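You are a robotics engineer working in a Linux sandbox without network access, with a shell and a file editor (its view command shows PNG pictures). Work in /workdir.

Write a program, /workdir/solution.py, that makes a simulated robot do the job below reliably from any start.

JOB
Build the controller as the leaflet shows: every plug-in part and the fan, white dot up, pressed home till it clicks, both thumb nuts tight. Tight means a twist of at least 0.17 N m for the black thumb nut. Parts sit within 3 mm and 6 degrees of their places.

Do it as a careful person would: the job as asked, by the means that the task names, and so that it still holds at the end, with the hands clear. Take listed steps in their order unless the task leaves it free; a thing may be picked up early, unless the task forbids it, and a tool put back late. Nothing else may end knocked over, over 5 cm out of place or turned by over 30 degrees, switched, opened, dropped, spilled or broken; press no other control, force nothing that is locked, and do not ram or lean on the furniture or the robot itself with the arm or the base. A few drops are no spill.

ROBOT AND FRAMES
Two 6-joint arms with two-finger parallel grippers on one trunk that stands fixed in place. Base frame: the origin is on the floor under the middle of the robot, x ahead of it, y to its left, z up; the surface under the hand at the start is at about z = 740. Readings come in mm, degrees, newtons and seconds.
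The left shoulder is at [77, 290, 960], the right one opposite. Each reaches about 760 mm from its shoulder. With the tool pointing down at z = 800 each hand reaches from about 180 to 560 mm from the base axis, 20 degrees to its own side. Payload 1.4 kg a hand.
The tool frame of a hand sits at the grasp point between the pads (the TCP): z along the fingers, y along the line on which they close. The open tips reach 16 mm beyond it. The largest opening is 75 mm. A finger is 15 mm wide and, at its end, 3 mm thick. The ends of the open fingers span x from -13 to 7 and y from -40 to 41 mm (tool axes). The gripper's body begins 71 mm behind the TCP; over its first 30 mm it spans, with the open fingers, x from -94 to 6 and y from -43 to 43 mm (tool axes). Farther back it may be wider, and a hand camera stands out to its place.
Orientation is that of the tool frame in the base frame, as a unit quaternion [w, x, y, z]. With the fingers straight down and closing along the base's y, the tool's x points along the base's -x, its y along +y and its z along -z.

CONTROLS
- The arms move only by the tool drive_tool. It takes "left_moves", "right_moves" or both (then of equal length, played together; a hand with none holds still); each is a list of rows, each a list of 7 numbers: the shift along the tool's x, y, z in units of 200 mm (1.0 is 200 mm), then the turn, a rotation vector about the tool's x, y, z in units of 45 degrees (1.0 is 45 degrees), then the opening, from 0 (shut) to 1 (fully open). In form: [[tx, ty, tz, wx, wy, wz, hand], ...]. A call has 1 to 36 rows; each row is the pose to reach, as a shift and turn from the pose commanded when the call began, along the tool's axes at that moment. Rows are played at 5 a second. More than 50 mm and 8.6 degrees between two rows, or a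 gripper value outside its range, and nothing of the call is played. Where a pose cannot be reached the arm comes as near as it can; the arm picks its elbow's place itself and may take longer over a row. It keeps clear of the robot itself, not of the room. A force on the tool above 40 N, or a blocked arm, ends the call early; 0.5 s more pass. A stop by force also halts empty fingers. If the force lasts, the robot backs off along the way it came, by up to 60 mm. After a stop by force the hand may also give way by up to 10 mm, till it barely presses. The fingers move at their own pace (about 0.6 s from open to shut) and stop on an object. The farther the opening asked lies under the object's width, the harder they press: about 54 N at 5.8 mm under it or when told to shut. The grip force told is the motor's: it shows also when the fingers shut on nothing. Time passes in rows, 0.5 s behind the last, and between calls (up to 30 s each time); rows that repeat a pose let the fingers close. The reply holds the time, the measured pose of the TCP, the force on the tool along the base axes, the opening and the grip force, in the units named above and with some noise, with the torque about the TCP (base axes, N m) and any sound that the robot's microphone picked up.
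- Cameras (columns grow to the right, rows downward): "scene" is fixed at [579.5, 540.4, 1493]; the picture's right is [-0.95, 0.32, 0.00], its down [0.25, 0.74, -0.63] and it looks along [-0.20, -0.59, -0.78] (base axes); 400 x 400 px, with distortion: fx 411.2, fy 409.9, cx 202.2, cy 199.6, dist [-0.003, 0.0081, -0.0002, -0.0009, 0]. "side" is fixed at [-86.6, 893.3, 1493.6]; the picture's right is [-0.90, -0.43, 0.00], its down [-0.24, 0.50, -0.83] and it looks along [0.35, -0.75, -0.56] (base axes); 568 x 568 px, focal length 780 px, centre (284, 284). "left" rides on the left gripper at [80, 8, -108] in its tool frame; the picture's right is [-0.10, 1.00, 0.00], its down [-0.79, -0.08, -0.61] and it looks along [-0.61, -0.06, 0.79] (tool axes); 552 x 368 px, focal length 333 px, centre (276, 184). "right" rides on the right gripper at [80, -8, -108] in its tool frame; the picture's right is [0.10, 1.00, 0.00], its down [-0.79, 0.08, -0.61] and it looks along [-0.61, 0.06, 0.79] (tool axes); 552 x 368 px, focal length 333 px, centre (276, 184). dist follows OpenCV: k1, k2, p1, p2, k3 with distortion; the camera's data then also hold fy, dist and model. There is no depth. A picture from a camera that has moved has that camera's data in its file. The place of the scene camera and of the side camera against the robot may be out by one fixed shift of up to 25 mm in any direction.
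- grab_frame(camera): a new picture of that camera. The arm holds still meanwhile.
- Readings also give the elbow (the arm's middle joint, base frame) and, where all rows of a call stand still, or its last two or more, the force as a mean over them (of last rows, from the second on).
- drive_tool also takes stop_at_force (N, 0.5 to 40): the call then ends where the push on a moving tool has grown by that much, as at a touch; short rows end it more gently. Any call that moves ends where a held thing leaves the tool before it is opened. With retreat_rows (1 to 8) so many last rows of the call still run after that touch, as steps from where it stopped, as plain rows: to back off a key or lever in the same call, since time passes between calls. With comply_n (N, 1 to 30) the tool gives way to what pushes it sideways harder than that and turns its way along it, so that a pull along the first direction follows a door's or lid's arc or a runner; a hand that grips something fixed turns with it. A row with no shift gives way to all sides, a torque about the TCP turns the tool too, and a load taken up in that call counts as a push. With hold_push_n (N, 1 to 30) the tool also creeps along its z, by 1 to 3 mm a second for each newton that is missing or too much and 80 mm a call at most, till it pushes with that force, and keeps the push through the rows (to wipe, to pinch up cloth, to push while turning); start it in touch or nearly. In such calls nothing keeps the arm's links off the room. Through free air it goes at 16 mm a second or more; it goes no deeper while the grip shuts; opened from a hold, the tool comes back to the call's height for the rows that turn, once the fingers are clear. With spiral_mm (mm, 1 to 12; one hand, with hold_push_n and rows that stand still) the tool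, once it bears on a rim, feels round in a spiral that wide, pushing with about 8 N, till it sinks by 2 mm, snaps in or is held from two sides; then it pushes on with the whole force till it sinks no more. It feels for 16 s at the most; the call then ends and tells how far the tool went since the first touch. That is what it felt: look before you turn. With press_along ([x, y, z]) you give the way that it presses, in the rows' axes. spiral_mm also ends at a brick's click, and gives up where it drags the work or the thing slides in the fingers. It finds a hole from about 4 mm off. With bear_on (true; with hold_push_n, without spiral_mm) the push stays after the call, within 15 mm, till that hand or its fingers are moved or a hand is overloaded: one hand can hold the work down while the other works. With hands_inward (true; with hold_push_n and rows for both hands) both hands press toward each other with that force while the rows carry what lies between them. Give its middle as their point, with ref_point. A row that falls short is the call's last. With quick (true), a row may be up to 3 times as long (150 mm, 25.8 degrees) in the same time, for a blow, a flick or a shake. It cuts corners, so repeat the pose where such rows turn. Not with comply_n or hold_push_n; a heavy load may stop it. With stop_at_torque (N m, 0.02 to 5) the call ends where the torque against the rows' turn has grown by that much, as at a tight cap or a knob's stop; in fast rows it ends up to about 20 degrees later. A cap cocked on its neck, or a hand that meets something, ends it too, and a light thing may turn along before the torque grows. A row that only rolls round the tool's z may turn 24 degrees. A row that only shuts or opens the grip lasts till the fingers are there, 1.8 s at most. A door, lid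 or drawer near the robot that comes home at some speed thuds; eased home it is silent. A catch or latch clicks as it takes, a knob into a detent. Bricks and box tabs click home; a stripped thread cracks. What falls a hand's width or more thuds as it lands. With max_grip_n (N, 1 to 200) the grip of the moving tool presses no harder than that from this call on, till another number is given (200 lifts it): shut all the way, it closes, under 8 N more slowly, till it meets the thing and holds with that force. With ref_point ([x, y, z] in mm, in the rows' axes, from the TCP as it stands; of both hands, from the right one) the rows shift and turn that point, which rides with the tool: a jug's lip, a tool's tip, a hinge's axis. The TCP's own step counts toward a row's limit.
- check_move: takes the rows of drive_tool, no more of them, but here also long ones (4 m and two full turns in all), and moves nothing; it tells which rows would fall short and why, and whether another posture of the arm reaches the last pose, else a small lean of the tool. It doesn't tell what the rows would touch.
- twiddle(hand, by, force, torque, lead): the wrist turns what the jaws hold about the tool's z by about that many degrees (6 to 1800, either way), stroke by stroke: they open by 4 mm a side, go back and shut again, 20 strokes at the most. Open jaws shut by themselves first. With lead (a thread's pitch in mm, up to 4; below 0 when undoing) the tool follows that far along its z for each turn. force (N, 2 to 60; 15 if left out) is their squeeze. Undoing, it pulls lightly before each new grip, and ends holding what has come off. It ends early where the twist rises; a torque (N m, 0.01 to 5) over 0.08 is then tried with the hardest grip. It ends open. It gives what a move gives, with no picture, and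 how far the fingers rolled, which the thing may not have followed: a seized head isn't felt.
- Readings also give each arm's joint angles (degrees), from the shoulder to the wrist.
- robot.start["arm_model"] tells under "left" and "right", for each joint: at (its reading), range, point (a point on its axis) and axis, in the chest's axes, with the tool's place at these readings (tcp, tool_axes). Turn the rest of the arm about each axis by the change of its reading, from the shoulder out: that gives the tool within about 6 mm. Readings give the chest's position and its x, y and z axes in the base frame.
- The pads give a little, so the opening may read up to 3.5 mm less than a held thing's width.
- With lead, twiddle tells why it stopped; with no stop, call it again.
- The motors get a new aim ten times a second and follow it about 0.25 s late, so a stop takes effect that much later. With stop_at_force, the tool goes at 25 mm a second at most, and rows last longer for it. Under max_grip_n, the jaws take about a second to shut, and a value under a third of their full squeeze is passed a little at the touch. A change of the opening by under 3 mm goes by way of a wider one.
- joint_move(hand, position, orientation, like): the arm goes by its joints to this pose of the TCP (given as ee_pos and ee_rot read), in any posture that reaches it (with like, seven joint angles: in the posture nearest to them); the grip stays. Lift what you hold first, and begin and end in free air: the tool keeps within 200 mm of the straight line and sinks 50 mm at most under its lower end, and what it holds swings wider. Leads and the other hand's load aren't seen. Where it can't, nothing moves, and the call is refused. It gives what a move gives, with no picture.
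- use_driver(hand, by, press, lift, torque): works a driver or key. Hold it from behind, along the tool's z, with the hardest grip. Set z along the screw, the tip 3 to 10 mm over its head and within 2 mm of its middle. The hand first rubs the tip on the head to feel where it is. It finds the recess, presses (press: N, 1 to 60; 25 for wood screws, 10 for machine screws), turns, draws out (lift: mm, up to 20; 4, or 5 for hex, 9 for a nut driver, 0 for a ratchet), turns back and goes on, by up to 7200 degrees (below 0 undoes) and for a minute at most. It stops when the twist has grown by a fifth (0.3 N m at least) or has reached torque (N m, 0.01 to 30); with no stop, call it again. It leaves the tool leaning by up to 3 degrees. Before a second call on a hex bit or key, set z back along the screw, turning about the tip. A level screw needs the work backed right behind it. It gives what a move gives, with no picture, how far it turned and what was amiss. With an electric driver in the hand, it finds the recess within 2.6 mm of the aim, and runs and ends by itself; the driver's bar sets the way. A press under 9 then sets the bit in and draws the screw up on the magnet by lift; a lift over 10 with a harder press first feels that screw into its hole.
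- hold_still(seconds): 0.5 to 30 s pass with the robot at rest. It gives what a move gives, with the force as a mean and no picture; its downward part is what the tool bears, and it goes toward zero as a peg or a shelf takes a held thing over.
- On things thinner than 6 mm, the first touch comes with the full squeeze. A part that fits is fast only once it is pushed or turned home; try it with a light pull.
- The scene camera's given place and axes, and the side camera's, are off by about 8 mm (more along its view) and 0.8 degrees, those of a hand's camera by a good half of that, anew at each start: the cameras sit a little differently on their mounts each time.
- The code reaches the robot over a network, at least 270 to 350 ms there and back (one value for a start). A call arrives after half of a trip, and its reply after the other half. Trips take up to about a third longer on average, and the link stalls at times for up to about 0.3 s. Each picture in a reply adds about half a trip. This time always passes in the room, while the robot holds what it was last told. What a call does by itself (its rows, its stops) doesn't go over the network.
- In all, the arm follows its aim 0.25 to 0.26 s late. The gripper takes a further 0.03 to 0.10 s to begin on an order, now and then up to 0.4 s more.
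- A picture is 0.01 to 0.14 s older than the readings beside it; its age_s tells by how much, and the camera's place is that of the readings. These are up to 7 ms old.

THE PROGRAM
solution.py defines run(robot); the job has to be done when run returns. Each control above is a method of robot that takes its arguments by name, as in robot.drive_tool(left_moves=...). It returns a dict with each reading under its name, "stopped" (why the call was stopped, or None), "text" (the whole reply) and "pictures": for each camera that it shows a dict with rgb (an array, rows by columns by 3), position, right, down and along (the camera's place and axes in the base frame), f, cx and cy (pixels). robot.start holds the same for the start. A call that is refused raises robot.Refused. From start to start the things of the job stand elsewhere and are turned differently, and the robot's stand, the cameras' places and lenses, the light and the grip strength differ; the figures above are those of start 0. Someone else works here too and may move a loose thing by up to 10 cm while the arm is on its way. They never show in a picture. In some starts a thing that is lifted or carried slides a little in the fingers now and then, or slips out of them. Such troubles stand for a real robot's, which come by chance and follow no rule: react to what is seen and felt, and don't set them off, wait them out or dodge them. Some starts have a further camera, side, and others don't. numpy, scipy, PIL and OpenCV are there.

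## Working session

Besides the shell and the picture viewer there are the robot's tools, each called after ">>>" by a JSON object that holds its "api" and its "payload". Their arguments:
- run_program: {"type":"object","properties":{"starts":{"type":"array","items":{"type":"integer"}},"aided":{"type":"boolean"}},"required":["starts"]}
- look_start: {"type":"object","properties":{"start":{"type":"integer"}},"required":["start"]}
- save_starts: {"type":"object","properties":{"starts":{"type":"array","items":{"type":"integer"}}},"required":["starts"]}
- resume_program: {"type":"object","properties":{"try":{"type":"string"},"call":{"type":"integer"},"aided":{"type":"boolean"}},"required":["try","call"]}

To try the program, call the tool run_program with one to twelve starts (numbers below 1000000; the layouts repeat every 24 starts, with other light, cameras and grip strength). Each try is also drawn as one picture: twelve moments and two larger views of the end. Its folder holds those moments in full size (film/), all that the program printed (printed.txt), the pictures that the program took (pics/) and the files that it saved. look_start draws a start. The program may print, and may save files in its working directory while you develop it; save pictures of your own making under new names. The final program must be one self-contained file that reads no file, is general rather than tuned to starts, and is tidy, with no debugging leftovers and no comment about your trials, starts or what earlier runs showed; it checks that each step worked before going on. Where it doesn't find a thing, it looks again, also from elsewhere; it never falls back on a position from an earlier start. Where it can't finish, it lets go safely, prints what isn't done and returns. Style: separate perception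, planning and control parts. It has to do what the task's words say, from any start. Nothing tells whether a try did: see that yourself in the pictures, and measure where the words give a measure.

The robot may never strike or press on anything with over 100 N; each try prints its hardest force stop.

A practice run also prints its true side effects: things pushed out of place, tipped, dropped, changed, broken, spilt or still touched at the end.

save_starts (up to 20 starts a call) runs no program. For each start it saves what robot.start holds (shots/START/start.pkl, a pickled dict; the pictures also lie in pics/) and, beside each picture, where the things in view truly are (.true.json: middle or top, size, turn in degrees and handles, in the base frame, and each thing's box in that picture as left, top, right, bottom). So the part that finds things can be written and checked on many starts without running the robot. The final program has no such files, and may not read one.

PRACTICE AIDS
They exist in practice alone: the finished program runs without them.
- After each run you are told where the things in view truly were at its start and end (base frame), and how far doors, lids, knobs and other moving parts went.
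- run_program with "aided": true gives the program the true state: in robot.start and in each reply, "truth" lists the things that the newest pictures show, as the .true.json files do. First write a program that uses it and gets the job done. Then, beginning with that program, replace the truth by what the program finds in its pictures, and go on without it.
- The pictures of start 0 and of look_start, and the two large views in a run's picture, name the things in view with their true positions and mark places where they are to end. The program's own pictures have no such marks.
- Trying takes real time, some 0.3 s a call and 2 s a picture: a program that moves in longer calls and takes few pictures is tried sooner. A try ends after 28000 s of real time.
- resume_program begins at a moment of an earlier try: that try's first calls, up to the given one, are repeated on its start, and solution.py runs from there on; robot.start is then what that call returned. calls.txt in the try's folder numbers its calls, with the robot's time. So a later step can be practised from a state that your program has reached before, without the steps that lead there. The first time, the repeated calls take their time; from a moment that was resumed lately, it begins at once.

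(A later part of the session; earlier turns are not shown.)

```bash
cd /workdir/dev; cat src/40_edges.py src/45_search.py
```

```text
# ======================================================================================================================
# Perception: fitting shapes to the edges in pictures
# ======================================================================================================================

HUES = {GREEN: (-0.65, 1, -0.35), YELLOW: (0.6, 0.4, -1), ORANGE: (1, -0.3, -0.7), RED: (1, -0.6, -0.4),
        PURPLE: (0.45, -1, 0.55), BLUE: (-0.6, -0.4, 1)}
LIGHTNESS = {BLACK: 0, HOLE: 0, GREY: 1, OTHER: 2, WHITE: 3}


def contrast_table():
    """For the stuffs inside and outside of an edge: the colour direction in which the inside exceeds the outside.

    A row of zeros stands for an edge of unknown sign."""
    table = np.zeros((MIRROR + 1, MIRROR + 1, 3))
    for inside, outside in itertools.permutations(range(MIRROR), 2):
        if inside in HUES or outside in HUES:
            table[inside, outside] = unit(np.subtract(HUES.get(inside, (0, 0, 0)), HUES.get(outside, (0, 0, 0))))
        elif inside in LIGHTNESS and outside in LIGHTNESS:
            table[inside, outside] = np.sign(LIGHTNESS[inside] - LIGHTNESS[outside]) / 3
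    return table


CONTRAST = contrast_table()


def sample(image, pixels):
    pixels = np.asarray(pixels, np.float32)
    grid = pixels.reshape(len(pixels), -1, 2)
    found = cv2.remap(image, grid[..., 0], grid[..., 1], cv2.INTER_LINEAR, borderMode=cv2.BORDER_REPLICATE)
    return found.reshape(pixels.shape[:-1] + image.shape[2:])


class Picture:
    """One picture of a hand's camera. `free` is 1 where it shows the room and not the hand."""

    def __init__(self, data):
        self.rgb = np.asarray(data['rgb'], np.float32)
        self.smooth = cv2.GaussianBlur(self.rgb, (0, 0), 0.6)
        self.f = float(data['f'])
        self.centre = np.array([data['cx'], data['cy']]) - 0.5
        self.height, self.width = self.rgb.shape[:2]
        self.free = np.ones((self.height, self.width), np.float32)
        u, _, v = np.linalg.svd(np.array([data['right'], data['down'], data['along']], float).T)
        self.camera = pose(u @ v, data['position'])
        self.likenesses = {}

    def fill(self, mask, corners, value):
        """Paints a convex solid whose corners are given in the camera's frame."""
        if corners[:, 2].max() > 20:
            hull = cv2.convexHull(np.round(np.clip(self.project(corners), -4000, 4000) * 8).astype(np.int32))
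            cv2.fillConvexPoly(mask, hull, value, shift=3)

    def silhouette(self, shape, X, grow=0):
        mask = np.zeros((self.height, self.width), np.uint8)
        for solid in shape.solids:
            self.fill(mask, apply(X, solid.corners), 1)
        return cv2.dilate(mask, np.ones((2 * grow + 1,) * 2, np.uint8)) > 0

    def cover(self, shape, X, grow=2):
        self.free[self.silhouette(shape, X, grow)] = 0

    def project(self, points):
        points = np.asarray(points)
        return points[..., :2] / np.maximum(points[..., 2:], 1.0) * self.f + self.centre

    def rays(self, pixels):
        pixels = np.asarray(pixels, float)
        return np.concatenate([(pixels - self.centre) / self.f, np.ones(pixels.shape[:-1] + (1,))], -1)

    def shows(self, pixels, border=2):
        pixels = np.asarray(pixels)
        inside = (pixels > border).all(-1) & (pixels < [self.width - 1 - border, self.height - 1 - border]).all(-1)
        return inside & (sample(self.free, pixels) > 0.99) if len(pixels) else inside


class Outline:
    """Points on those edges of a shape that a picture should show if the shape is at X in the camera's frame.

    `others` are (shape, pose in the camera's frame) of things that may hide it or lie behind it."""

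    def __init__(self, picture, shape, X, others=(), spacing=3.0, creases=False, margin=1.6):
        self.picture = picture
        eye = inv(X)[:3, 3]
        facing = shape.planes[:, :3] @ eye > shape.planes[:, 3]
        a, b, f, g = shape.edges.T
        crease = facing[f] & facing[g] & ((shape.planes[f, :3] * shape.planes[g, :3]).sum(1) < 0.3) & creases
        corners = apply(X, shape.corners)
        pixels = picture.project(corners)
        chosen = np.flatnonzero(((facing[f] != facing[g]) | crease) & (corners[a, 2] > 30) & (corners[b, 2] > 30))
        lengths = np.minimum(np.linalg.norm(pixels[a[chosen]] - pixels[b[chosen]], axis=1), 900)
        counts = np.diff(np.round(np.r_[0, np.cumsum(lengths)] / spacing)).astype(int)
        edge = np.repeat(chosen, counts)
        share = (np.arange(len(edge)) - np.repeat(np.cumsum(counts) - counts, counts) + 0.5) / np.repeat(counts, counts)
        points = shape.corners[a[edge]] + share[:, None] * (shape.corners[b[edge]] - shape.corners[a[edge]])
        at = picture.project(apply(X, points))
        seen = picture.shows(at)
        edge, share, points, at = edge[seen], share[seen], points[seen], at[seen]
        normal = unit(pixels[b[edge]] - pixels[a[edge]])[:, ::-1] * [1, -1]
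        depth = apply(X, points)[:, 2]
        owner = shape.edge_owner[edge]

        def hit(offset):
            rays = picture.rays(at + offset * normal)
            solid, reach = shape.cast(eye, rays @ X[:3, :3])
            stuff = shape.stuff[solid]
            for other, Y in others:
                solid_2, reach_2 = other.cast(inv(Y)[:3, 3], rays @ Y[:3, :3])
                nearer = reach_2 < reach
                solid, stuff = np.where(nearer, -2, solid), np.where(nearer, other.stuff[solid_2], stuff)
                reach = np.minimum(reach, reach_2)
            return solid, stuff, reach

        (solid_m, stuff_m, reach_m), (solid_p, stuff_p, reach_p) = hit(-0.1), hit(0.1)
        own_m = (solid_m == owner) & (np.abs(reach_m - depth) < 1.5)
        own_p = (solid_p == owner) & (np.abs(reach_p - depth) < 1.5)
        good = np.where(crease[edge], own_m & own_p, (own_m | own_p) & (stuff_m != stuff_p))
        good &= (hit(-margin)[1] == stuff_m) & (hit(margin)[1] == stuff_p)
        good &= (stuff_m != MIRROR) & (stuff_p != MIRROR)
        flip = own_p & ~own_m
        self.edge, self.share, self.points = edge[good], share[good], points[good]
        self.along = unit(shape.corners[b[edge]] - shape.corners[a[edge]])[good] * np.where(flip, -1, 1)[good, None]
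        self.inside, self.outside = np.where(flip, stuff_p, stuff_m)[good], np.where(flip, stuff_m, stuff_p)[good]

    def locate(self, X):
        """The points in the camera's frame, their pixels, and the outward normals in the picture."""
        points = apply(X, self.points)
        at = self.picture.project(points)
        ahead = self.picture.project(points + self.along @ X[:3, :3].T)
        return points, at, unit(ahead - at)[:, ::-1] * [1, -1]

    def response(self, drop):
        """How well each point's fall of colour across its edge (points along the first axis) suits the stuffs there."""
        direction = CONTRAST[self.inside, self.outside][:, None]
        return np.where(direction.any(2), (drop * direction).sum(2), np.linalg.norm(drop, axis=2) / np.sqrt(3))

    def slide(self, X, prior):
        """The pose, within the prior, that shifts the outline as a whole best onto edges."""
        _, at, normal = self.locate(X)
        middle = self.points.mean(0)
        ray = apply(X, middle)
        J = np.c_[np.eye(2), -ray[:2] / ray[2]] * (self.picture.f / ray[2]) @ X[:3, :3] @ np.c_[np.eye(3), -skew(middle) * RAD]
        doubt = J @ prior @ J.T + np.eye(2) * 0.1
        steps = np.arange(-32, 33) * 1.5
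        shifts = np.stack(np.meshgrid(steps, steps), -1).reshape(-1, 2)
        distance = (shifts @ np.linalg.inv(doubt) * shifts).sum(1)
        shifts, distance = shifts[distance < 12], distance[distance < 12]
        pixels, across = at[:, None] + shifts, 1.5 * normal[:, None]
        drop = sample(self.picture.smooth, pixels - across) - sample(self.picture.smooth, pixels + across)
        score = (np.clip(self.response(drop), -5, 25) * self.picture.shows(pixels)).mean(0) * (1 - 0.02 * distance)
        return X @ untwist(prior @ J.T @ np.linalg.solve(doubt, shifts[score.argmax()]))

    def search(self, X, reach):
        """Looks for each point's edge within `reach` pixels; keeps where it was found and how far it is to be trusted."""
        _, at, normal = self.locate(X)
        if not len(at):
            self.found, self.normal, self.trust = at, normal, np.zeros(0)
            return
        steps = np.arange(-reach - 1.5, reach + 1.51, 0.5)
        line = at[:, None] + steps[None, :, None] * normal[:, None]
        side = (normal[:, ::-1] * [1, -1])[:, None] * 0.8
        profile = (sample(self.picture.smooth, line - side) + sample(self.picture.smooth, line + side)) / 2
        response = self.response(profile[:, :-4] - profile[:, 4:])
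        middle, offsets = response[:, 1:-1], steps[3:-3]
        peaks = (middle >= response[:, :-2]) & (middle > response[:, 2:]) & self.picture.shows(line[:, 3:-3])
        strength = np.where(peaks, np.maximum(middle, 0), 0)
        k = (np.sqrt(strength) * np.exp(-0.5 * (offsets / reach) ** 2)).argmax(1)
        rows = np.arange(len(k))
        before, peak, after = response[rows, k], response[rows, k + 1], response[rows, k + 2]
        fine = np.clip(0.25 * (before - after) / np.minimum(before - 2 * peak + after, -1e-6), -0.5, 0.5)
        self.found, self.normal = at + (offsets[k] + fine)[:, None] * normal, normal
        self.trust = np.clip((strength[rows, k] - 3) / 12, 0, 1)

    def misfit(self, X):
        """Each point's distance from its edge in pixels, and its change with a twist of the shape in its own frame."""
        points = apply(X, self.points)
        error = ((self.picture.project(points) - self.found) * self.normal).sum(1)
        pull = np.c_[self.normal, -(self.normal * points[:, :2]).sum(1) / points[:, 2]] * (self.picture.f / points[:, 2:])
        pull = pull @ X[:3, :3]
        return error, np.c_[pull, np.cross(self.points, pull) * RAD]

    def equations(self, X, scale):
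        """Robust normal equations for that twist. They allow that blur moves all edges a little inward or outward."""
        error, J = self.misfit(X)
        J = np.c_[J, np.ones(len(J)), -error]
        weight = self.trust / (1 + (error / scale) ** 2) ** 2 / max(scale, 1.0) ** 2
        N = (J * weight[:, None]).T @ J
        N = N - np.outer(N[6], N[6]) / (N[6, 6] + 1 / 0.3 ** 2)
        return N[:6, :6], N[:6, 7]

    def support(self, X, tolerance=0.8):
        """The share of the points that lie on an edge."""
        if not len(self.points):
            return 0.0
        return float(np.mean(np.minimum(3 * self.trust, 1) * np.exp(-0.5 * (self.misfit(X)[0] / tolerance) ** 2)))


class Fit:
    """Refines the pose X of a shape in the camera's frame. `prior` is the covariance of X's twist in its own frame.

    It sets out from the `guess`, or else from where the outline as a whole fits best. It keeps the pose, its `twist` from X,
    the `information` that the picture gives about it, and the outline's `support`."""

    def __init__(self, picture, shape, X, prior, others=(), guess=None):
        start, stiffness, X = X, np.linalg.inv(prior), X if guess is None else guess
        spacing = 3.5 if shape.radius > 60 else 2.0
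        self.information, self.support = np.zeros((6, 6)), 0.0
        outline = Outline(picture, shape, X, others, 2 * spacing)
        if len(outline.points) > 5:
            X = outline.slide(X, prior) if guess is None else X
            turning = np.sqrt(np.trace(prior[3:, 3:])) * RAD * shape.radius * picture.f / max(X[2, 3], 80)
            for reach in [r for r in (12, 8, 5) if r < 2 + 1.5 * turning] + [3, 2, 2]:
                outline = Outline(picture, shape, X, others, spacing)
                outline.search(X, reach)
                for scale in (reach, reach / 2, reach / 3):
                    self.information, pull = outline.equations(X, scale)
                    X = X @ untwist(np.linalg.solve(self.information + stiffness, pull - stiffness @ twist(inv(start) @ X)))
            self.support = outline.support(X)
        self.pose, self.twist, self.outline = X, twist(inv(start) @ X), outline
        self.surprise = self.twist @ stiffness @ self.twist
        self.seen = len(outline.points) * spacing

    def good(self, support=0.5):
        return self.seen > 30 and self.support > support and self.surprise < 40


def locate_camera(picture, hand, opening):
    """The camera's pose in the tool frame, from the outline of the open fingers in its own picture."""
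    fingers, nominal = Shape(finger_solids(opening, sections=FINGER[:3])), inv(camera_mount(hand))
    picture.free[int(0.64 * picture.height):] = 0
    outline = Outline(picture, fingers, nominal, spacing=4, margin=0.5)
    points, _, normal = outline.locate(nominal)
    shifts = np.array(list(itertools.product(np.arange(-13, 13.1), np.arange(-10.5, 10.6, 0.7), np.arange(-13, 13.1))))
    pixels = picture.project(points + (shifts @ nominal[:3, :3].T)[:, None])
    grey = np.log(cv2.GaussianBlur(picture.rgb.mean(2), (0, 0), 1) + 20)
    rise = np.clip(sample(grey, pixels + 2 * normal) - sample(grey, pixels - 2 * normal), -0.1, 0.35)
    best = shifts[(rise * np.where(outline.points[:, 2] > 5, 2, 1)).sum(1).argmax()]
    fit = Fit(picture, fingers, nominal @ shift(*best), spread(3, 3, 3, 0.2, 0.2, 0.2), guess=nominal @ shift(*best))
    return inv(fit.pose), fit.support


# ======================================================================================================================
# Perception: searching pictures for a shape
# ======================================================================================================================

# For each colour: its hue, how far the hue may be off, and the saturation from which a pixel counts.
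TINTS = {GREEN: (135, 45, 0.25), YELLOW: (55, 13, 0.55), ORANGE: (30, 14, 0.5), RED: (2, 18, 0.45), PURPLE: (-78, 38, 0.25),
         BLUE: (-143, 24, 0.33)}


def likeness(picture, stuff):
    """How much each pixel looks like the stuff, from -1 to 1."""
    if stuff not in picture.likenesses:
        light = np.log(picture.smooth + 10)
        warm, lime = (light @ np.array([[1, 0], [-0.5, 0.866], [-0.5, -0.866]], np.float32)).transpose(2, 0, 1)
        saturation = np.hypot(warm, lime)
        if stuff in TINTS:
            hue, play, least = TINTS[stuff]
            like = np.minimum((saturation - least) / (0.35 * least), (play - np.abs(wrap(np.arctan2(lime, warm) / RAD - hue))) / 4)
        else:
            grey = light.mean(2)
            coarse = cv2.medianBlur(cv2.resize(grey * picture.free, None, fx=0.25, fy=0.25, interpolation=cv2.INTER_AREA), 5)
            around = cv2.morphologyEx(coarse, cv2.MORPH_CLOSE, cv2.getStructuringElement(cv2.MORPH_ELLIPSE, (31, 31)))
            dark = (cv2.resize(around, grey.shape[::-1]) - grey - 0.62) / 0.25
            like = np.minimum(-dark if stuff == WHITE else dark, (0.45 - saturation) / 0.15)
        picture.likenesses[stuff] = np.clip(like, -1, 1).astype(np.float32)
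    return picture.likenesses[stuff]


class TopView:
    """A grid of square cells over the part of the table that some pictures show. They are redrawn into it as seen from above."""

    def __init__(self, pictures, cell):
        self.pictures, self.cell = pictures, cell
        self.xy = np.stack(np.meshgrid(np.arange(170, 880, cell), np.arange(-560, 560, cell), indexing='ij'), -1).astype(np.float32)
        x, y, w, h = cv2.boundingRect(np.any([self.pixels(picture, TABLE_TOP)[1] for picture in pictures], 0).astype(np.uint8))
        self.xy = self.xy[y:y + max(h, 3), x:x + max(w, 3)].copy()
        self.allowed = np.ones(self.xy.shape[:2], bool)

    def pixels(self, picture, height):
        """Where the picture shows each cell at that height (a number or a map), and whether it does."""
        points = np.dstack([self.xy, np.broadcast_to(np.float32(height), self.xy.shape[:2])])
        to_camera = inv(picture.camera).astype(np.float32)
        points = cv2.transform(points, to_camera[:3])
        pixels = points[..., :2] * (picture.f / np.maximum(points[..., 2:], 1)) + picture.centre.astype(np.float32)
        shown = cv2.remap(picture.free, pixels, None, cv2.INTER_LINEAR, borderValue=0) > 0.99
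        return pixels, shown & (points[..., 2] > 60)

    def mean(self, maps, height):
        """The mean of the pictures' maps in each cell; it is drawn toward 0 where few pictures show the cell."""
        total, count = 0.0, 0.3
        for picture, values in zip(self.pictures, maps):
            pixels, shown = self.pixels(picture, height)
            total, count = total + shown * sample(values, pixels), count + shown
        return (total / count).astype(np.float32)

    def peaks(self, score, apart, count):
        """The allowed cells with the highest peaks of the score above 0, some way apart."""
        score, found = score * (self.allowed & (score >= cv2.dilate(score, np.ones((3, 3))))), []
        while len(found) < count and score.max() > 0:
            i, j = np.unravel_index(score.argmax(), score.shape)
            found.append((i, j))
            cv2.circle(score, (int(j), int(i)), int(apart / self.cell), 0, -1)
        return found


@functools.lru_cache(None)
def top_edges(shape, tilt, spacing):
    """The edges of a tilted shape that show from above: points, outward directions, and the stuffs inside and outside."""
    half, distance = int(shape.radius / spacing * 4) + 8, 3000
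    picture = Picture(dict(rgb=np.zeros((2 * half, 2 * half, 3)), f=distance / spacing * 4, cx=half, cy=half,
                           right=(1, 0, 0), down=(0, -1, 0), along=(0, 0, -1), position=(0, 0, distance)))
    T = resting(shape, ry(tilt), 0, 0, 0)
    outline = Outline(picture, shape, inv(picture.camera) @ T, spacing=4, margin=2)
    normal = outline.locate(inv(picture.camera) @ T)[2]
    return apply(T, outline.points), np.arctan2(-normal[:, 1], normal[:, 0]) / RAD, outline.inside, outline.outside


def sweep(view, shape, ground, tilt=0, yaws=(0, 360), count=1):
    """Tries a shape in every cell and turn against the edges in the pictures. Returns the best (score, pose)."""
    points, directions, insides, outsides = top_edges(shape, tilt, max(shape.radius / 14, 1.5 * view.cell))
    levels = (np.round(points[:, 2] / (3 * view.cell)) * 3 * view.cell).tolist()
    contrasts = list(map(tuple, CONTRAST[insides, outsides].tolist()))
    pad = int(shape.radius / view.cell) + 2
    lights = [np.log(cv2.GaussianBlur(picture.rgb, (0, 0), 0.5 * view.cell) + 10) for picture in view.pictures]

    @functools.lru_cache(None)
    def falls(level):
        found = []
        for picture, light in zip(view.pictures, lights):
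            pixels, shown = view.pixels(picture, ground + level)
            shown = cv2.erode(shown.astype(np.uint8), np.ones((3, 3)))
            x, y, w, h = cv2.boundingRect(shown)
            if w:
                part = np.s_[y:y + h, x:x + w]
                top = sample(light, pixels[part])
                found.append((part, shown[part], *[-cv2.Sobel(top, -1, k, 1 - k) / 4 for k in (0, 1)]))
        return found

    @functools.lru_cache(None)
    def response(level, contrast, direction):
        total, seen = np.zeros((2,) + view.xy.shape[:2], np.float32)
        for part, shown, along_x, along_y in falls(level):
            fall = cv2.addWeighted(along_x, np.cos(direction * RAD), along_y, np.sin(direction * RAD), 0)
            fall = cv2.transform(fall, np.array([contrast])) if any(contrast) else cv2.transform(np.abs(fall), np.full((1, 3), 1 / 3))
            total[part] += shown * (np.clip(fall / 0.25, -0.2, 1) - 0.3)
            seen[part] += shown
        return cv2.copyMakeBorder(total / (seen + 0.3), pad, pad, pad, pad, cv2.BORDER_CONSTANT)

    rows, columns = view.xy.shape[:2]
    best, best_yaw = np.zeros((2, rows, columns), np.float32)
    for yaw in np.arange(*yaws, 1.8 * view.cell / shape.radius / RAD):
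        score = np.zeros_like(best)
        cells = np.round(points @ rz(yaw)[:2].T / view.cell).astype(int) + pad
        for (i, j), level, contrast, direction in zip(cells.tolist(), levels, contrasts, (np.round((directions + yaw) / 30) % 12 * 30).tolist()):
            score += response(level, contrast, direction)[i:i + rows, j:j + columns]
        best_yaw[score > best] = yaw
        np.maximum(best, score, out=best)
    ground = np.broadcast_to(ground, best.shape)
    return [(best[cell] / len(points), resting(shape, rz(best_yaw[cell]) @ ry(tilt), *view.xy[cell], ground[cell]))
            for cell in view.peaks(best, shape.radius / 2, count)]


@functools.lru_cache(None)
def attitudes(kind, leaning):
    """Rotations in which a kind of thing may lie, and whether each rests on a flat side."""
    found, period = [], 360 / len(kind.symmetries)
    for tilt in (0, 15, 35, 55, 75, 90, 110, 135, 160, 180):
        for azimuth in np.arange(0, period, 90 / round(4 * np.sin(tilt * RAD))) if tilt % 180 else [0]:
            level = tilt % 90 == 0 and azimuth % 90 == 0
            if level or leaning:
                found += [(rz(yaw) @ ry(tilt) @ rz(azimuth), level) for yaw in np.arange(0, 360 if tilt % 180 else period, 10 if level else 18)]
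    return [np.array(column) for column in zip(*found)]


def agreement(picture, evidence, kind, turns, point, reach=10):
    """How well the colours in a picture suit a thing at the point: a score for each turn and each shift in the picture.

    `evidence` holds the picture's likeness to each stuff. Also returns the shifts for steps along x, y and z."""
    shape, to_camera = kind.shape, inv(picture.camera)
    cell, centre = shape.radius / 15, apply(to_camera, point)
    at, scale, half = picture.project(centre), picture.f / centre[2] * cell, 17
    cells = lambda points: (picture.project(apply(to_camera, points)) - at) / scale
    steps = np.arange(-half - reach, half + reach + 1)
    pixels = at + scale * np.stack(np.meshgrid(steps, steps), -1)
    shown = picture.shows(pixels)

    labels = np.zeros((len(turns), 2 * half + 1, 2 * half + 1), np.uint8)
    solids = sorted(shape.solids, key=lambda solid: solid.corners[:, 2].mean())
    corners = [np.round((cells((solid.corners - shape.middle) @ turns.transpose(0, 2, 1) + point) + half) * 24).astype(np.int32) for solid in solids]
    for k, from_above in enumerate(turns[:, :, 2] @ (picture.camera[:3, 3] - point) > 0):
        canvas = np.zeros((6 * half + 1,) * 2, np.uint8)
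        for solid, outline in list(zip(solids, corners))[::1 if from_above else -1]:
            cv2.fillConvexPoly(canvas, cv2.convexHull(outline[k]), BLACK if solid.stuff == HOLE else solid.stuff, shift=3)
        labels[k] = canvas[::3, ::3]

    score = 0
    for stuff, values in evidence.items():
        window = np.maximum(sample(values, pixels), -0.3 if stuff == BLUE else -1) * shown * (1 if stuff == kind.colour else 0.6)
        patches = np.lib.stride_tricks.sliding_window_view(window.astype(np.float32), labels.shape[1:]).reshape((2 * reach + 1) ** 2, -1)
        score = score + (labels == stuff).reshape(len(turns), -1).astype(np.float32) @ patches.T
    area = (labels == kind.colour).sum((1, 2)).mean()
    return score.reshape(-1, 2 * reach + 1, 2 * reach + 1) / area, cells(point + np.eye(3))


def best_attitudes(pictures, evidences, kind, point, ground, leaning):
    """The poses near the point that suit the colours in the pictures best: (score, pose, whether it rests on a flat side)."""
    shape, (turns, level) = kind.shape, attitudes(kind, leaning)
    steps = np.arange(-9, 10) * shape.radius / 15
    offsets = np.array(list(itertools.product(steps, steps, (0, 3, 6, 9))), np.float32)
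    rise = (ground - point[2] - ((shape.corners - shape.middle) @ turns[:, 2].T).min(0)).astype(np.float32)
    total = np.zeros((len(turns), len(offsets)), np.float32) - 0.05 * (offsets[:, 2] > 0) - 0.04 * ~level[:, None]
    for picture, evidence in zip(pictures, evidences):
        score, shifts = agreement(picture, evidence, kind, turns, point)
        reach = score.shape[1] // 2
        column, row = (np.clip(offsets @ along + rise[:, None] * along[2] + reach + 0.5, 0, 2 * reach).astype(int) for along in shifts.T.astype(np.float32))
        total += score[np.arange(len(turns))[:, None], row, column] / len(pictures)
    scores, places = total.max(1), point + offsets[total.argmax(1)] + rise[:, None] * UP
    found = []
    for group, count in ((level, 3), (~level, 2)):
        merit = np.where(group, scores, -np.inf)
        for _ in range(count):
            k = merit.argmax()
            if merit[k] > max(scores.max() - 0.3, -0.05):
                found.append((scores[k], pose(turns[k], places[k] - turns[k] @ shape.middle), level[k]))
            merit[np.einsum('nij,sij->ns', turns, turns[k] @ kind.symmetries[:, :3, :3]).max(1) > 1 + 2 * np.cos(35 * RAD)] = -np.inf
    return found
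```

```bash
cd /workdir/dev; cat src/50_world.py src/55_finder.py
```

```text
# ======================================================================================================================
# Perception: what is known of the arms and the things
# ======================================================================================================================

class Thing:
    """A thing lies free, rides in a `hand` (at `grip` in the tool frame) or is built onto a `parent` (at `seat`)."""

    def __init__(self, kind, T):
        self.kind, self.shape, self.pose = kind, kind.shape, T
        self.rows = self.hand = self.grip = self.grip_doubt = self.parent = self.seat = None
        self.confirmed = False
        self.failures = []

    @property
    def middle(self):
        return apply(self.pose, self.shape.middle)


class World:
    """One Kalman filter over the errors of both arms and the poses of the things."""

    MEASURING_FLOOR = spread(0.15, 0.15, 0.2, 0.05, 0.05, 0.03)

    def __init__(self):
        self.arms = {hand: ArmModel(hand) for hand in HANDS}
        n = len(ArmModel.SIGMAS)
        self.arm_rows = {hand: np.arange(n) + k * n for k, hand in enumerate(HANDS)}
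        self.cov = np.diag(np.tile(ArmModel.SIGMAS, 2) ** 2)
        self.last_joints = {hand: SQUARE_POSTURE for hand in HANDS}
        self.things, self.fixtures, self.table_points = [], [(TRUNK, np.eye(4))], np.zeros((0, 2))

    def of_kind(self, name):
        return [thing for thing in self.things if thing.kind.name == name]

    def load_of(self, hand):
        return next((thing for thing in self.things if thing.hand == hand), None)

    def one(self, name):
        return next(iter(self.of_kind(name)), None)

    def obstacles(self, without=()):
        things = [(thing.shape, thing.pose) for thing in self.things if not thing.hand and thing not in without]
        return things + self.fixtures + [(MAT, holders.pose) for holders in self.of_kind('holders')]

    def inside_mat(self, points):
        """How far each point lies inside the mat's edge."""
        local, edge = apply(inv(self.one('holders').pose), points)[..., :2], MAT.solids[0].corners[:, :2]
        return np.minimum(local - edge.min(0), edge.max(0) - local).min(-1)

    def ground(self, xy):
        """The height of the surface at each place: of the table, the mat, the base or the board."""
        height = np.full(np.shape(xy)[:-1], TABLE_TOP, np.float32)
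        plates = [(thing.shape, thing.pose) for thing in self.of_kind('base') + self.of_kind('board') if not thing.hand]
        for shape, T in [(MAT, self.one('holders').pose)] + plates:
            local, corners = (xy - T[:2, 3]) @ T[:2, :2], shape.solids[0].corners[:, :2]
            height = np.maximum(height, np.float32(T[2, 3]) * ((local > corners.min(0)) & (local < corners.max(0))).all(-1))
        return height

    def put(self, thing, T, doubt):
        """Takes a thing to lie free at T, whatever was known of it."""
        if thing.rows is None:
            thing.rows = np.arange(6) + len(self.cov)
            self.cov = np.pad(self.cov, (0, 6))
        if thing not in self.things:
            self.things.append(thing)
        thing.pose, thing.hand, thing.parent, thing.confirmed = T, None, None, False
        self.cov[thing.rows] = self.cov[:, thing.rows] = 0
        self.loosen(thing, doubt)
        return thing

    def loosen(self, thing, doubt):
        self.cov[np.ix_(thing.rows, thing.rows)] += doubt

    def attach(self, thing, parent, seat):
        thing.hand, thing.parent, thing.seat, thing.pose = None, parent, seat, parent.pose @ seat

    def correct(self, change):
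        for hand, arm in self.arms.items():
            arm.errors += change[self.arm_rows[hand]]
        for thing in self.things:
            thing.pose = thing.pose @ untwist(change[thing.rows])
        for thing in self.things:
            if thing.parent:
                thing.pose = thing.parent.pose @ thing.seat

    def pin(self, thing, axis, change, sigma):
        """Takes in that one number of a thing's twist has to change by so much."""
        column = self.cov[:, thing.rows[axis]].copy()
        gain = column / (column[thing.rows[axis]] + sigma ** 2)
        self.correct(gain * change)
        self.cov -= np.outer(gain, column)

    def note_move(self, hand, joints):
        """The passing errors of an arm fade as its posture changes, and each joint that moves may take up its play."""
        moved, self.last_joints[hand] = np.abs(joints - self.last_joints[hand]), joints
        rows, kept = self.arm_rows[hand][ArmModel.PASSING], np.exp(-np.linalg.norm(moved) / 70)
        self.arms[hand].errors[ArmModel.PASSING] *= kept
        self.cov[rows] *= kept
        self.cov[:, rows] *= kept
        self.cov[rows, rows] += (1 - kept ** 2) * ArmModel.SIGMAS[ArmModel.PASSING] ** 2 + (0.02 + 0.05 * np.minimum(moved, 1)) ** 2

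    def camera(self, picture):
        arm = self.arms[picture.hand]
        return arm.true_pose(picture.joints) @ arm.eye

    def around(self, picture, camera, thing, T):
        """The other things that overlap this one in the picture."""
        def bearing(shape, P):
            ray = apply(inv(camera) @ P, shape.middle)
            return unit(ray), np.arcsin(min(shape.radius / np.linalg.norm(ray), 1)) / RAD
        ray, size = bearing(thing.shape, T)
        others = [(other, *bearing(other.shape, other.pose)) for other in self.things if other is not thing and not other.hand]
        return [(other.shape, inv(camera) @ other.pose) for other, ray_2, size_2 in others if angle_between(ray, ray_2) < size + size_2]

    def measure(self, picture, thing, extra_doubt=None, guess=None):
        """Fits a free thing to the picture and, if that works, corrects all that is known. Returns the fit."""
        arm, camera = self.arms[picture.hand], self.camera(picture)
        J = np.zeros((6, len(self.cov)))
        J[:, thing.rows] = np.eye(6)
        J[:, self.arm_rows[picture.hand]] = -adjoint(inv(thing.pose) @ camera @ inv(arm.eye)) @ arm.jacobian(picture.joints)
        doubt = J @ self.cov @ J.T + (0 if extra_doubt is None else extra_doubt)
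        prior = doubt + self.MEASURING_FLOOR
        fit = Fit(picture, thing.shape, inv(camera) @ thing.pose, prior, self.around(picture, camera, thing, thing.pose), guess)
        if fit.good():
            if extra_doubt is not None:
                self.loosen(thing, extra_doubt)
            gain = self.cov @ J.T @ np.linalg.inv(prior)
            self.correct(gain @ fit.twist)
            self.cov -= gain @ (prior - np.linalg.inv(np.linalg.inv(prior) + fit.information)) @ gain.T
            self.cov = (self.cov + self.cov.T) / 2
        return fit

    def measure_load(self, picture, thing, fingers):
        """Fits a held thing, which may have slid in the fingers."""
        to_camera = inv(self.arms[picture.hand].eye)
        for slip in (spread(0.3, 0.1, 0.3, 0.2, 0.7, 0.2, frame=thing.grip), spread(5, 0.5, 5, 2, 12, 2, frame=thing.grip)):
            prior = thing.grip_doubt + slip
            fit = Fit(picture, thing.shape, to_camera @ thing.grip, prior, [(fingers, to_camera)])
            if fit.good() and fit.surprise < 16:
                break
        if fit.good():
            thing.grip, thing.grip_doubt = inv(to_camera) @ fit.pose, np.linalg.inv(np.linalg.inv(prior) + fit.information)
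        return fit

    def observe(self, picture):
        """Takes in a picture. Marks which of the things in view it confirms, and returns their fits."""
        hand, fits = picture.hand, {}
        to_camera, load = inv(self.arms[hand].eye), self.load_of(hand)
        fingers = Shape(finger_solids(picture.opening))
        self.note_move(hand, picture.joints)
        picture.cover(GRIPPER_FRONT, to_camera)
        if load:
            fits[load] = self.measure_load(picture, load, fingers)
            picture.cover(load.shape, to_camera @ load.grip)
        picture.cover(fingers, to_camera)
        for thing in sorted(self.things, key=lambda t: self.nearness(picture, t), reverse=True):
            if not thing.hand and not thing.parent and self.nearness(picture, thing) > 0:
                fit = self.measure(picture, thing)
                if fit.seen > 30 and not fit.good() and thing.kind.name != 'holders':
                    fit = self.measure(picture, thing, spread(5, 5, 0.2, 0.2, 0.2, 3 if thing.kind.large else 10, frame=thing.pose))
                fits[thing] = fit
        for thing, fit in fits.items():
            thing.confirmed = fit.good()
        picture.camera = self.camera(picture)
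        return fits

    def nearness(self, picture, thing):
        """How large a thing shows in the picture; 0 if too little of it is there to be of use."""
        points = apply(inv(self.camera(picture)) @ thing.pose, thing.shape.points)
        share = np.mean(picture.shows(picture.project(points)) & (points[:, 2] > 40))
        size = thing.shape.radius * picture.f / max(points[:, 2].mean(), 40)
        return share * size if share > (0.25 if thing.kind.large else 0.7) and size > 12 else 0.0


class Finder:
    """Finds things in pictures and enters them into the world."""

    STANDING = {'holders': MAT_THICKNESS, 'board': MAT_THICKNESS + REST_HEIGHT, 'base': MAT_THICKNESS, 'bridge': MAT_THICKNESS + REST_HEIGHT}

    def __init__(self, world):
        self.world = world

    def sightings(self, pictures, kind, bottom, doubt):
        """Where single pictures show a large thing, the clearest first: (length of outline on edges, picture, pose seen from the camera)."""
        swept = [(score, picture, T) for picture in pictures
                 for score, T in sweep(TopView([picture], 5), kind.shape, bottom, yaws=(0, 360 / len(kind.symmetries)))]
        found = []
        for _, picture, T in sorted(swept, key=lambda entry: -entry[0])[:7]:
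            guesses = [inv(picture.camera) @ T @ pose(rz(turn)) for turn in range(0, 360 // len(kind.symmetries), 180)]
            fit = max((Fit(picture, kind.shape, X, doubt) for X in guesses), key=lambda fit: fit.support)
            if fit.good(0.55):
                found.append(((fit.support - 0.45) * fit.seen * fit.pose[2, 3] / picture.f, picture, fit.pose))
        return sorted(found, key=lambda entry: -entry[0])

    def set_up(self, pictures):
        """Finds the large things, and with them the errors of the arms."""
        world = self.world
        sightings = {name: self.sightings(pictures, KINDS[name], TABLE_TOP + height, spread(6, 6, 20, 4, 4, 4))
                     for name, height in self.STANDING.items()}
        for name, height in self.STANDING.items():
            thing, kind = world.one(name), KINDS[name]
            for _, picture, X in sightings[name]:
                world.note_move(picture.hand, picture.joints)
                T = world.camera(picture) @ X
                if thing is None:
                    thing = Thing(kind, T)
                    world.put(thing, resting(kind.shape, rz(yaw_of(T)), *thing.middle[:2], TABLE_TOP + height),
                              spread(40, 40, 0.2 if name == 'holders' else 6, 0.15, 0.15, 8))
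                turn = min(kind.symmetries, key=lambda turn: abs(wrap(yaw_of(T @ turn) - yaw_of(thing.pose))))
                world.measure(picture, thing, guess=X @ turn)
        for thing in world.things:
            bottom = thing.pose[2, 3] + thing.shape.low[2] - TABLE_TOP
            world.pin(thing, 2, min(np.array([0, MAT_THICKNESS, MAT_THICKNESS + REST_HEIGHT]) - bottom, key=abs), 0.25)
        for picture in pictures:
            world.observe(picture)

    def find_fixtures(self, pictures):
        """Enters the leaflet, the green cloth and the blue binder as obstacles."""
        view = TopView(pictures, 3)
        view.allowed = view.xy[..., 0] > self.world.one('holders').middle[0] + 100
        self.world.fixtures += [(STAND, T) for _, T in sweep(view, CARD, TABLE_TOP, yaws=(-30, 30))]
        for stuff, height, taper in ((GREEN, 40, 0.6), (BLUE, 330, 1.0)):
            patches = (view.mean([self.unexplained(picture, stuff) for picture in pictures], TABLE_TOP) > 0.4) & self.open_cells(view)
            patches = cv2.morphologyEx(patches.astype(np.uint8), cv2.MORPH_OPEN, np.ones((7, 7)))
            patches = cv2.dilate(patches, np.ones((7, 7))) if stuff == BLUE else patches
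            for contour in cv2.findContours(patches, cv2.RETR_EXTERNAL, cv2.CHAIN_APPROX_SIMPLE)[0]:
                if cv2.contourArea(contour) * view.cell ** 2 > 2600:
                    columns, rows = cv2.approxPolyDP(cv2.convexHull(contour), 1, True)[:, 0].T
                    foot = view.xy[rows, columns]
                    top = foot.mean(0) + taper * (foot - foot.mean(0))
                    solid = Solid([(*p, TABLE_TOP) for p in foot], [(*p, TABLE_TOP + height) for p in top], stuff)
                    self.world.fixtures.append((Shape([solid]), np.eye(4)))

    def open_cells(self, view):
        """The cells that no tall fixture stands on."""
        points = np.dstack([view.xy, np.full(view.xy.shape[:2], TABLE_TOP + 1)])
        return np.all([shape.distance(apply(inv(T), points)) > 0 for shape, T in self.world.fixtures if shape.high[2] - shape.low[2] > 45], 0)

    def unexplained(self, picture, stuff):
        """The picture's likeness to a stuff, but nowhere above 0 where a known thing accounts for it."""
        alike = (BLACK, HOLE, GREY, METAL, MIRROR) if stuff == BLACK else (stuff,)
        solids = [(apply(thing.pose, solid.corners), solid.stuff) for thing in self.world.things if not thing.hand for solid in thing.shape.solids]
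        known = np.zeros(picture.free.shape, np.uint8)
        for corners, own in sorted(solids, key=lambda solid: solid[0][:, 2].max()):
            picture.fill(known, apply(inv(picture.camera), corners), int(own in alike))
        return np.minimum(likeness(picture, stuff), 1 - cv2.dilate(known, np.ones((7, 7))))

    def polish(self, pictures, kind, T, level):
        """Fits a pose to the edges in several pictures. Returns it with the mean share of its outline that lies on edges."""
        upright = level and abs(T[2, 2]) > 0.99
        doubt = spread(2.5, 2.5, 2, *[1 if upright else 8] * 2, 0.01 if kind.round and upright else 8, frame=T)
        centred = adjoint(shift(*kind.shape.middle))
        doubt, sway, supports = centred @ doubt @ centred.T, spread(0.8, 0.8, 0.8, 0.3, 0.3, 0.3), []
        for picture in pictures + pictures[:1]:
            others = self.world.around(picture, picture.camera, Thing(kind, T), T)
            fit = Fit(picture, kind.shape, inv(picture.camera) @ T, doubt + sway, others)
            supports.append((fit.support - 0.01 * fit.surprise, fit.seen + 1))
            if fit.good(0.35):
                gain = doubt @ np.linalg.inv(doubt + sway)
                T = T @ untwist(gain @ fit.twist)
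                doubt = doubt - gain @ (doubt + sway - np.linalg.inv(np.linalg.inv(doubt + sway) + fit.information)) @ gain.T
        supports, weights = zip(*supports[1:])
        return T, np.average(supports, weights=weights)

    def identify(self, pictures, kind, point, leaning):
        """The pose of a thing near the point, and how sure it is."""
        def distance(picture):
            ring = apply(inv(picture.camera), point + 0.6 * kind.shape.radius * np.vstack([np.eye(3), -np.eye(3)]))
            return ring[0, 2] / np.mean(picture.shows(picture.project(ring))) ** 2 if ring[0, 2] > 60 and picture.shows(picture.project(ring)).sum() > 2 else np.inf
        pictures = sorted([picture for picture in pictures if np.isfinite(distance(picture))], key=distance)[:3]
        evidence = [{stuff: self.unexplained(picture, stuff) for stuff in set(kind.shape.stuff) & {kind.colour, BLACK, WHITE}} for picture in pictures]
        found = []
        for score, T, level in best_attitudes(pictures, evidence, kind, point, self.world.ground(point[:2]), leaning) if pictures else ():
            T, support = self.polish(pictures, kind, T, level)
            found.append((min(score, 0.9) * 0.7 + support, T, score, support, level))
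        return sorted(found, key=lambda entry: -entry[0])

    def spots(self, view, kind, count):
        """Places at which the pictures show the colour of a kind of thing."""
        ground = self.world.ground(view.xy)
        height = ground + kind.shape.middle[2]
        colour = view.mean([np.maximum(self.unexplained(picture, kind.colour), 0) for picture in view.pictures], height)
        size = kind.shape.radius / view.cell
        disc = cv2.getStructuringElement(cv2.MORPH_ELLIPSE, (2 * round(0.7 * size) + 1,) * 2).astype(np.float32)
        score = cv2.GaussianBlur(cv2.filter2D(colour, -1, disc / disc.sum()), (0, 0), 0.2 * size) - 1.3 * cv2.GaussianBlur(colour, (0, 0), 1.3 * size) - 0.004
        return [(score[cell], np.r_[view.xy[cell], height[cell]]) for cell in view.peaks(score, kind.shape.radius, count)]
```

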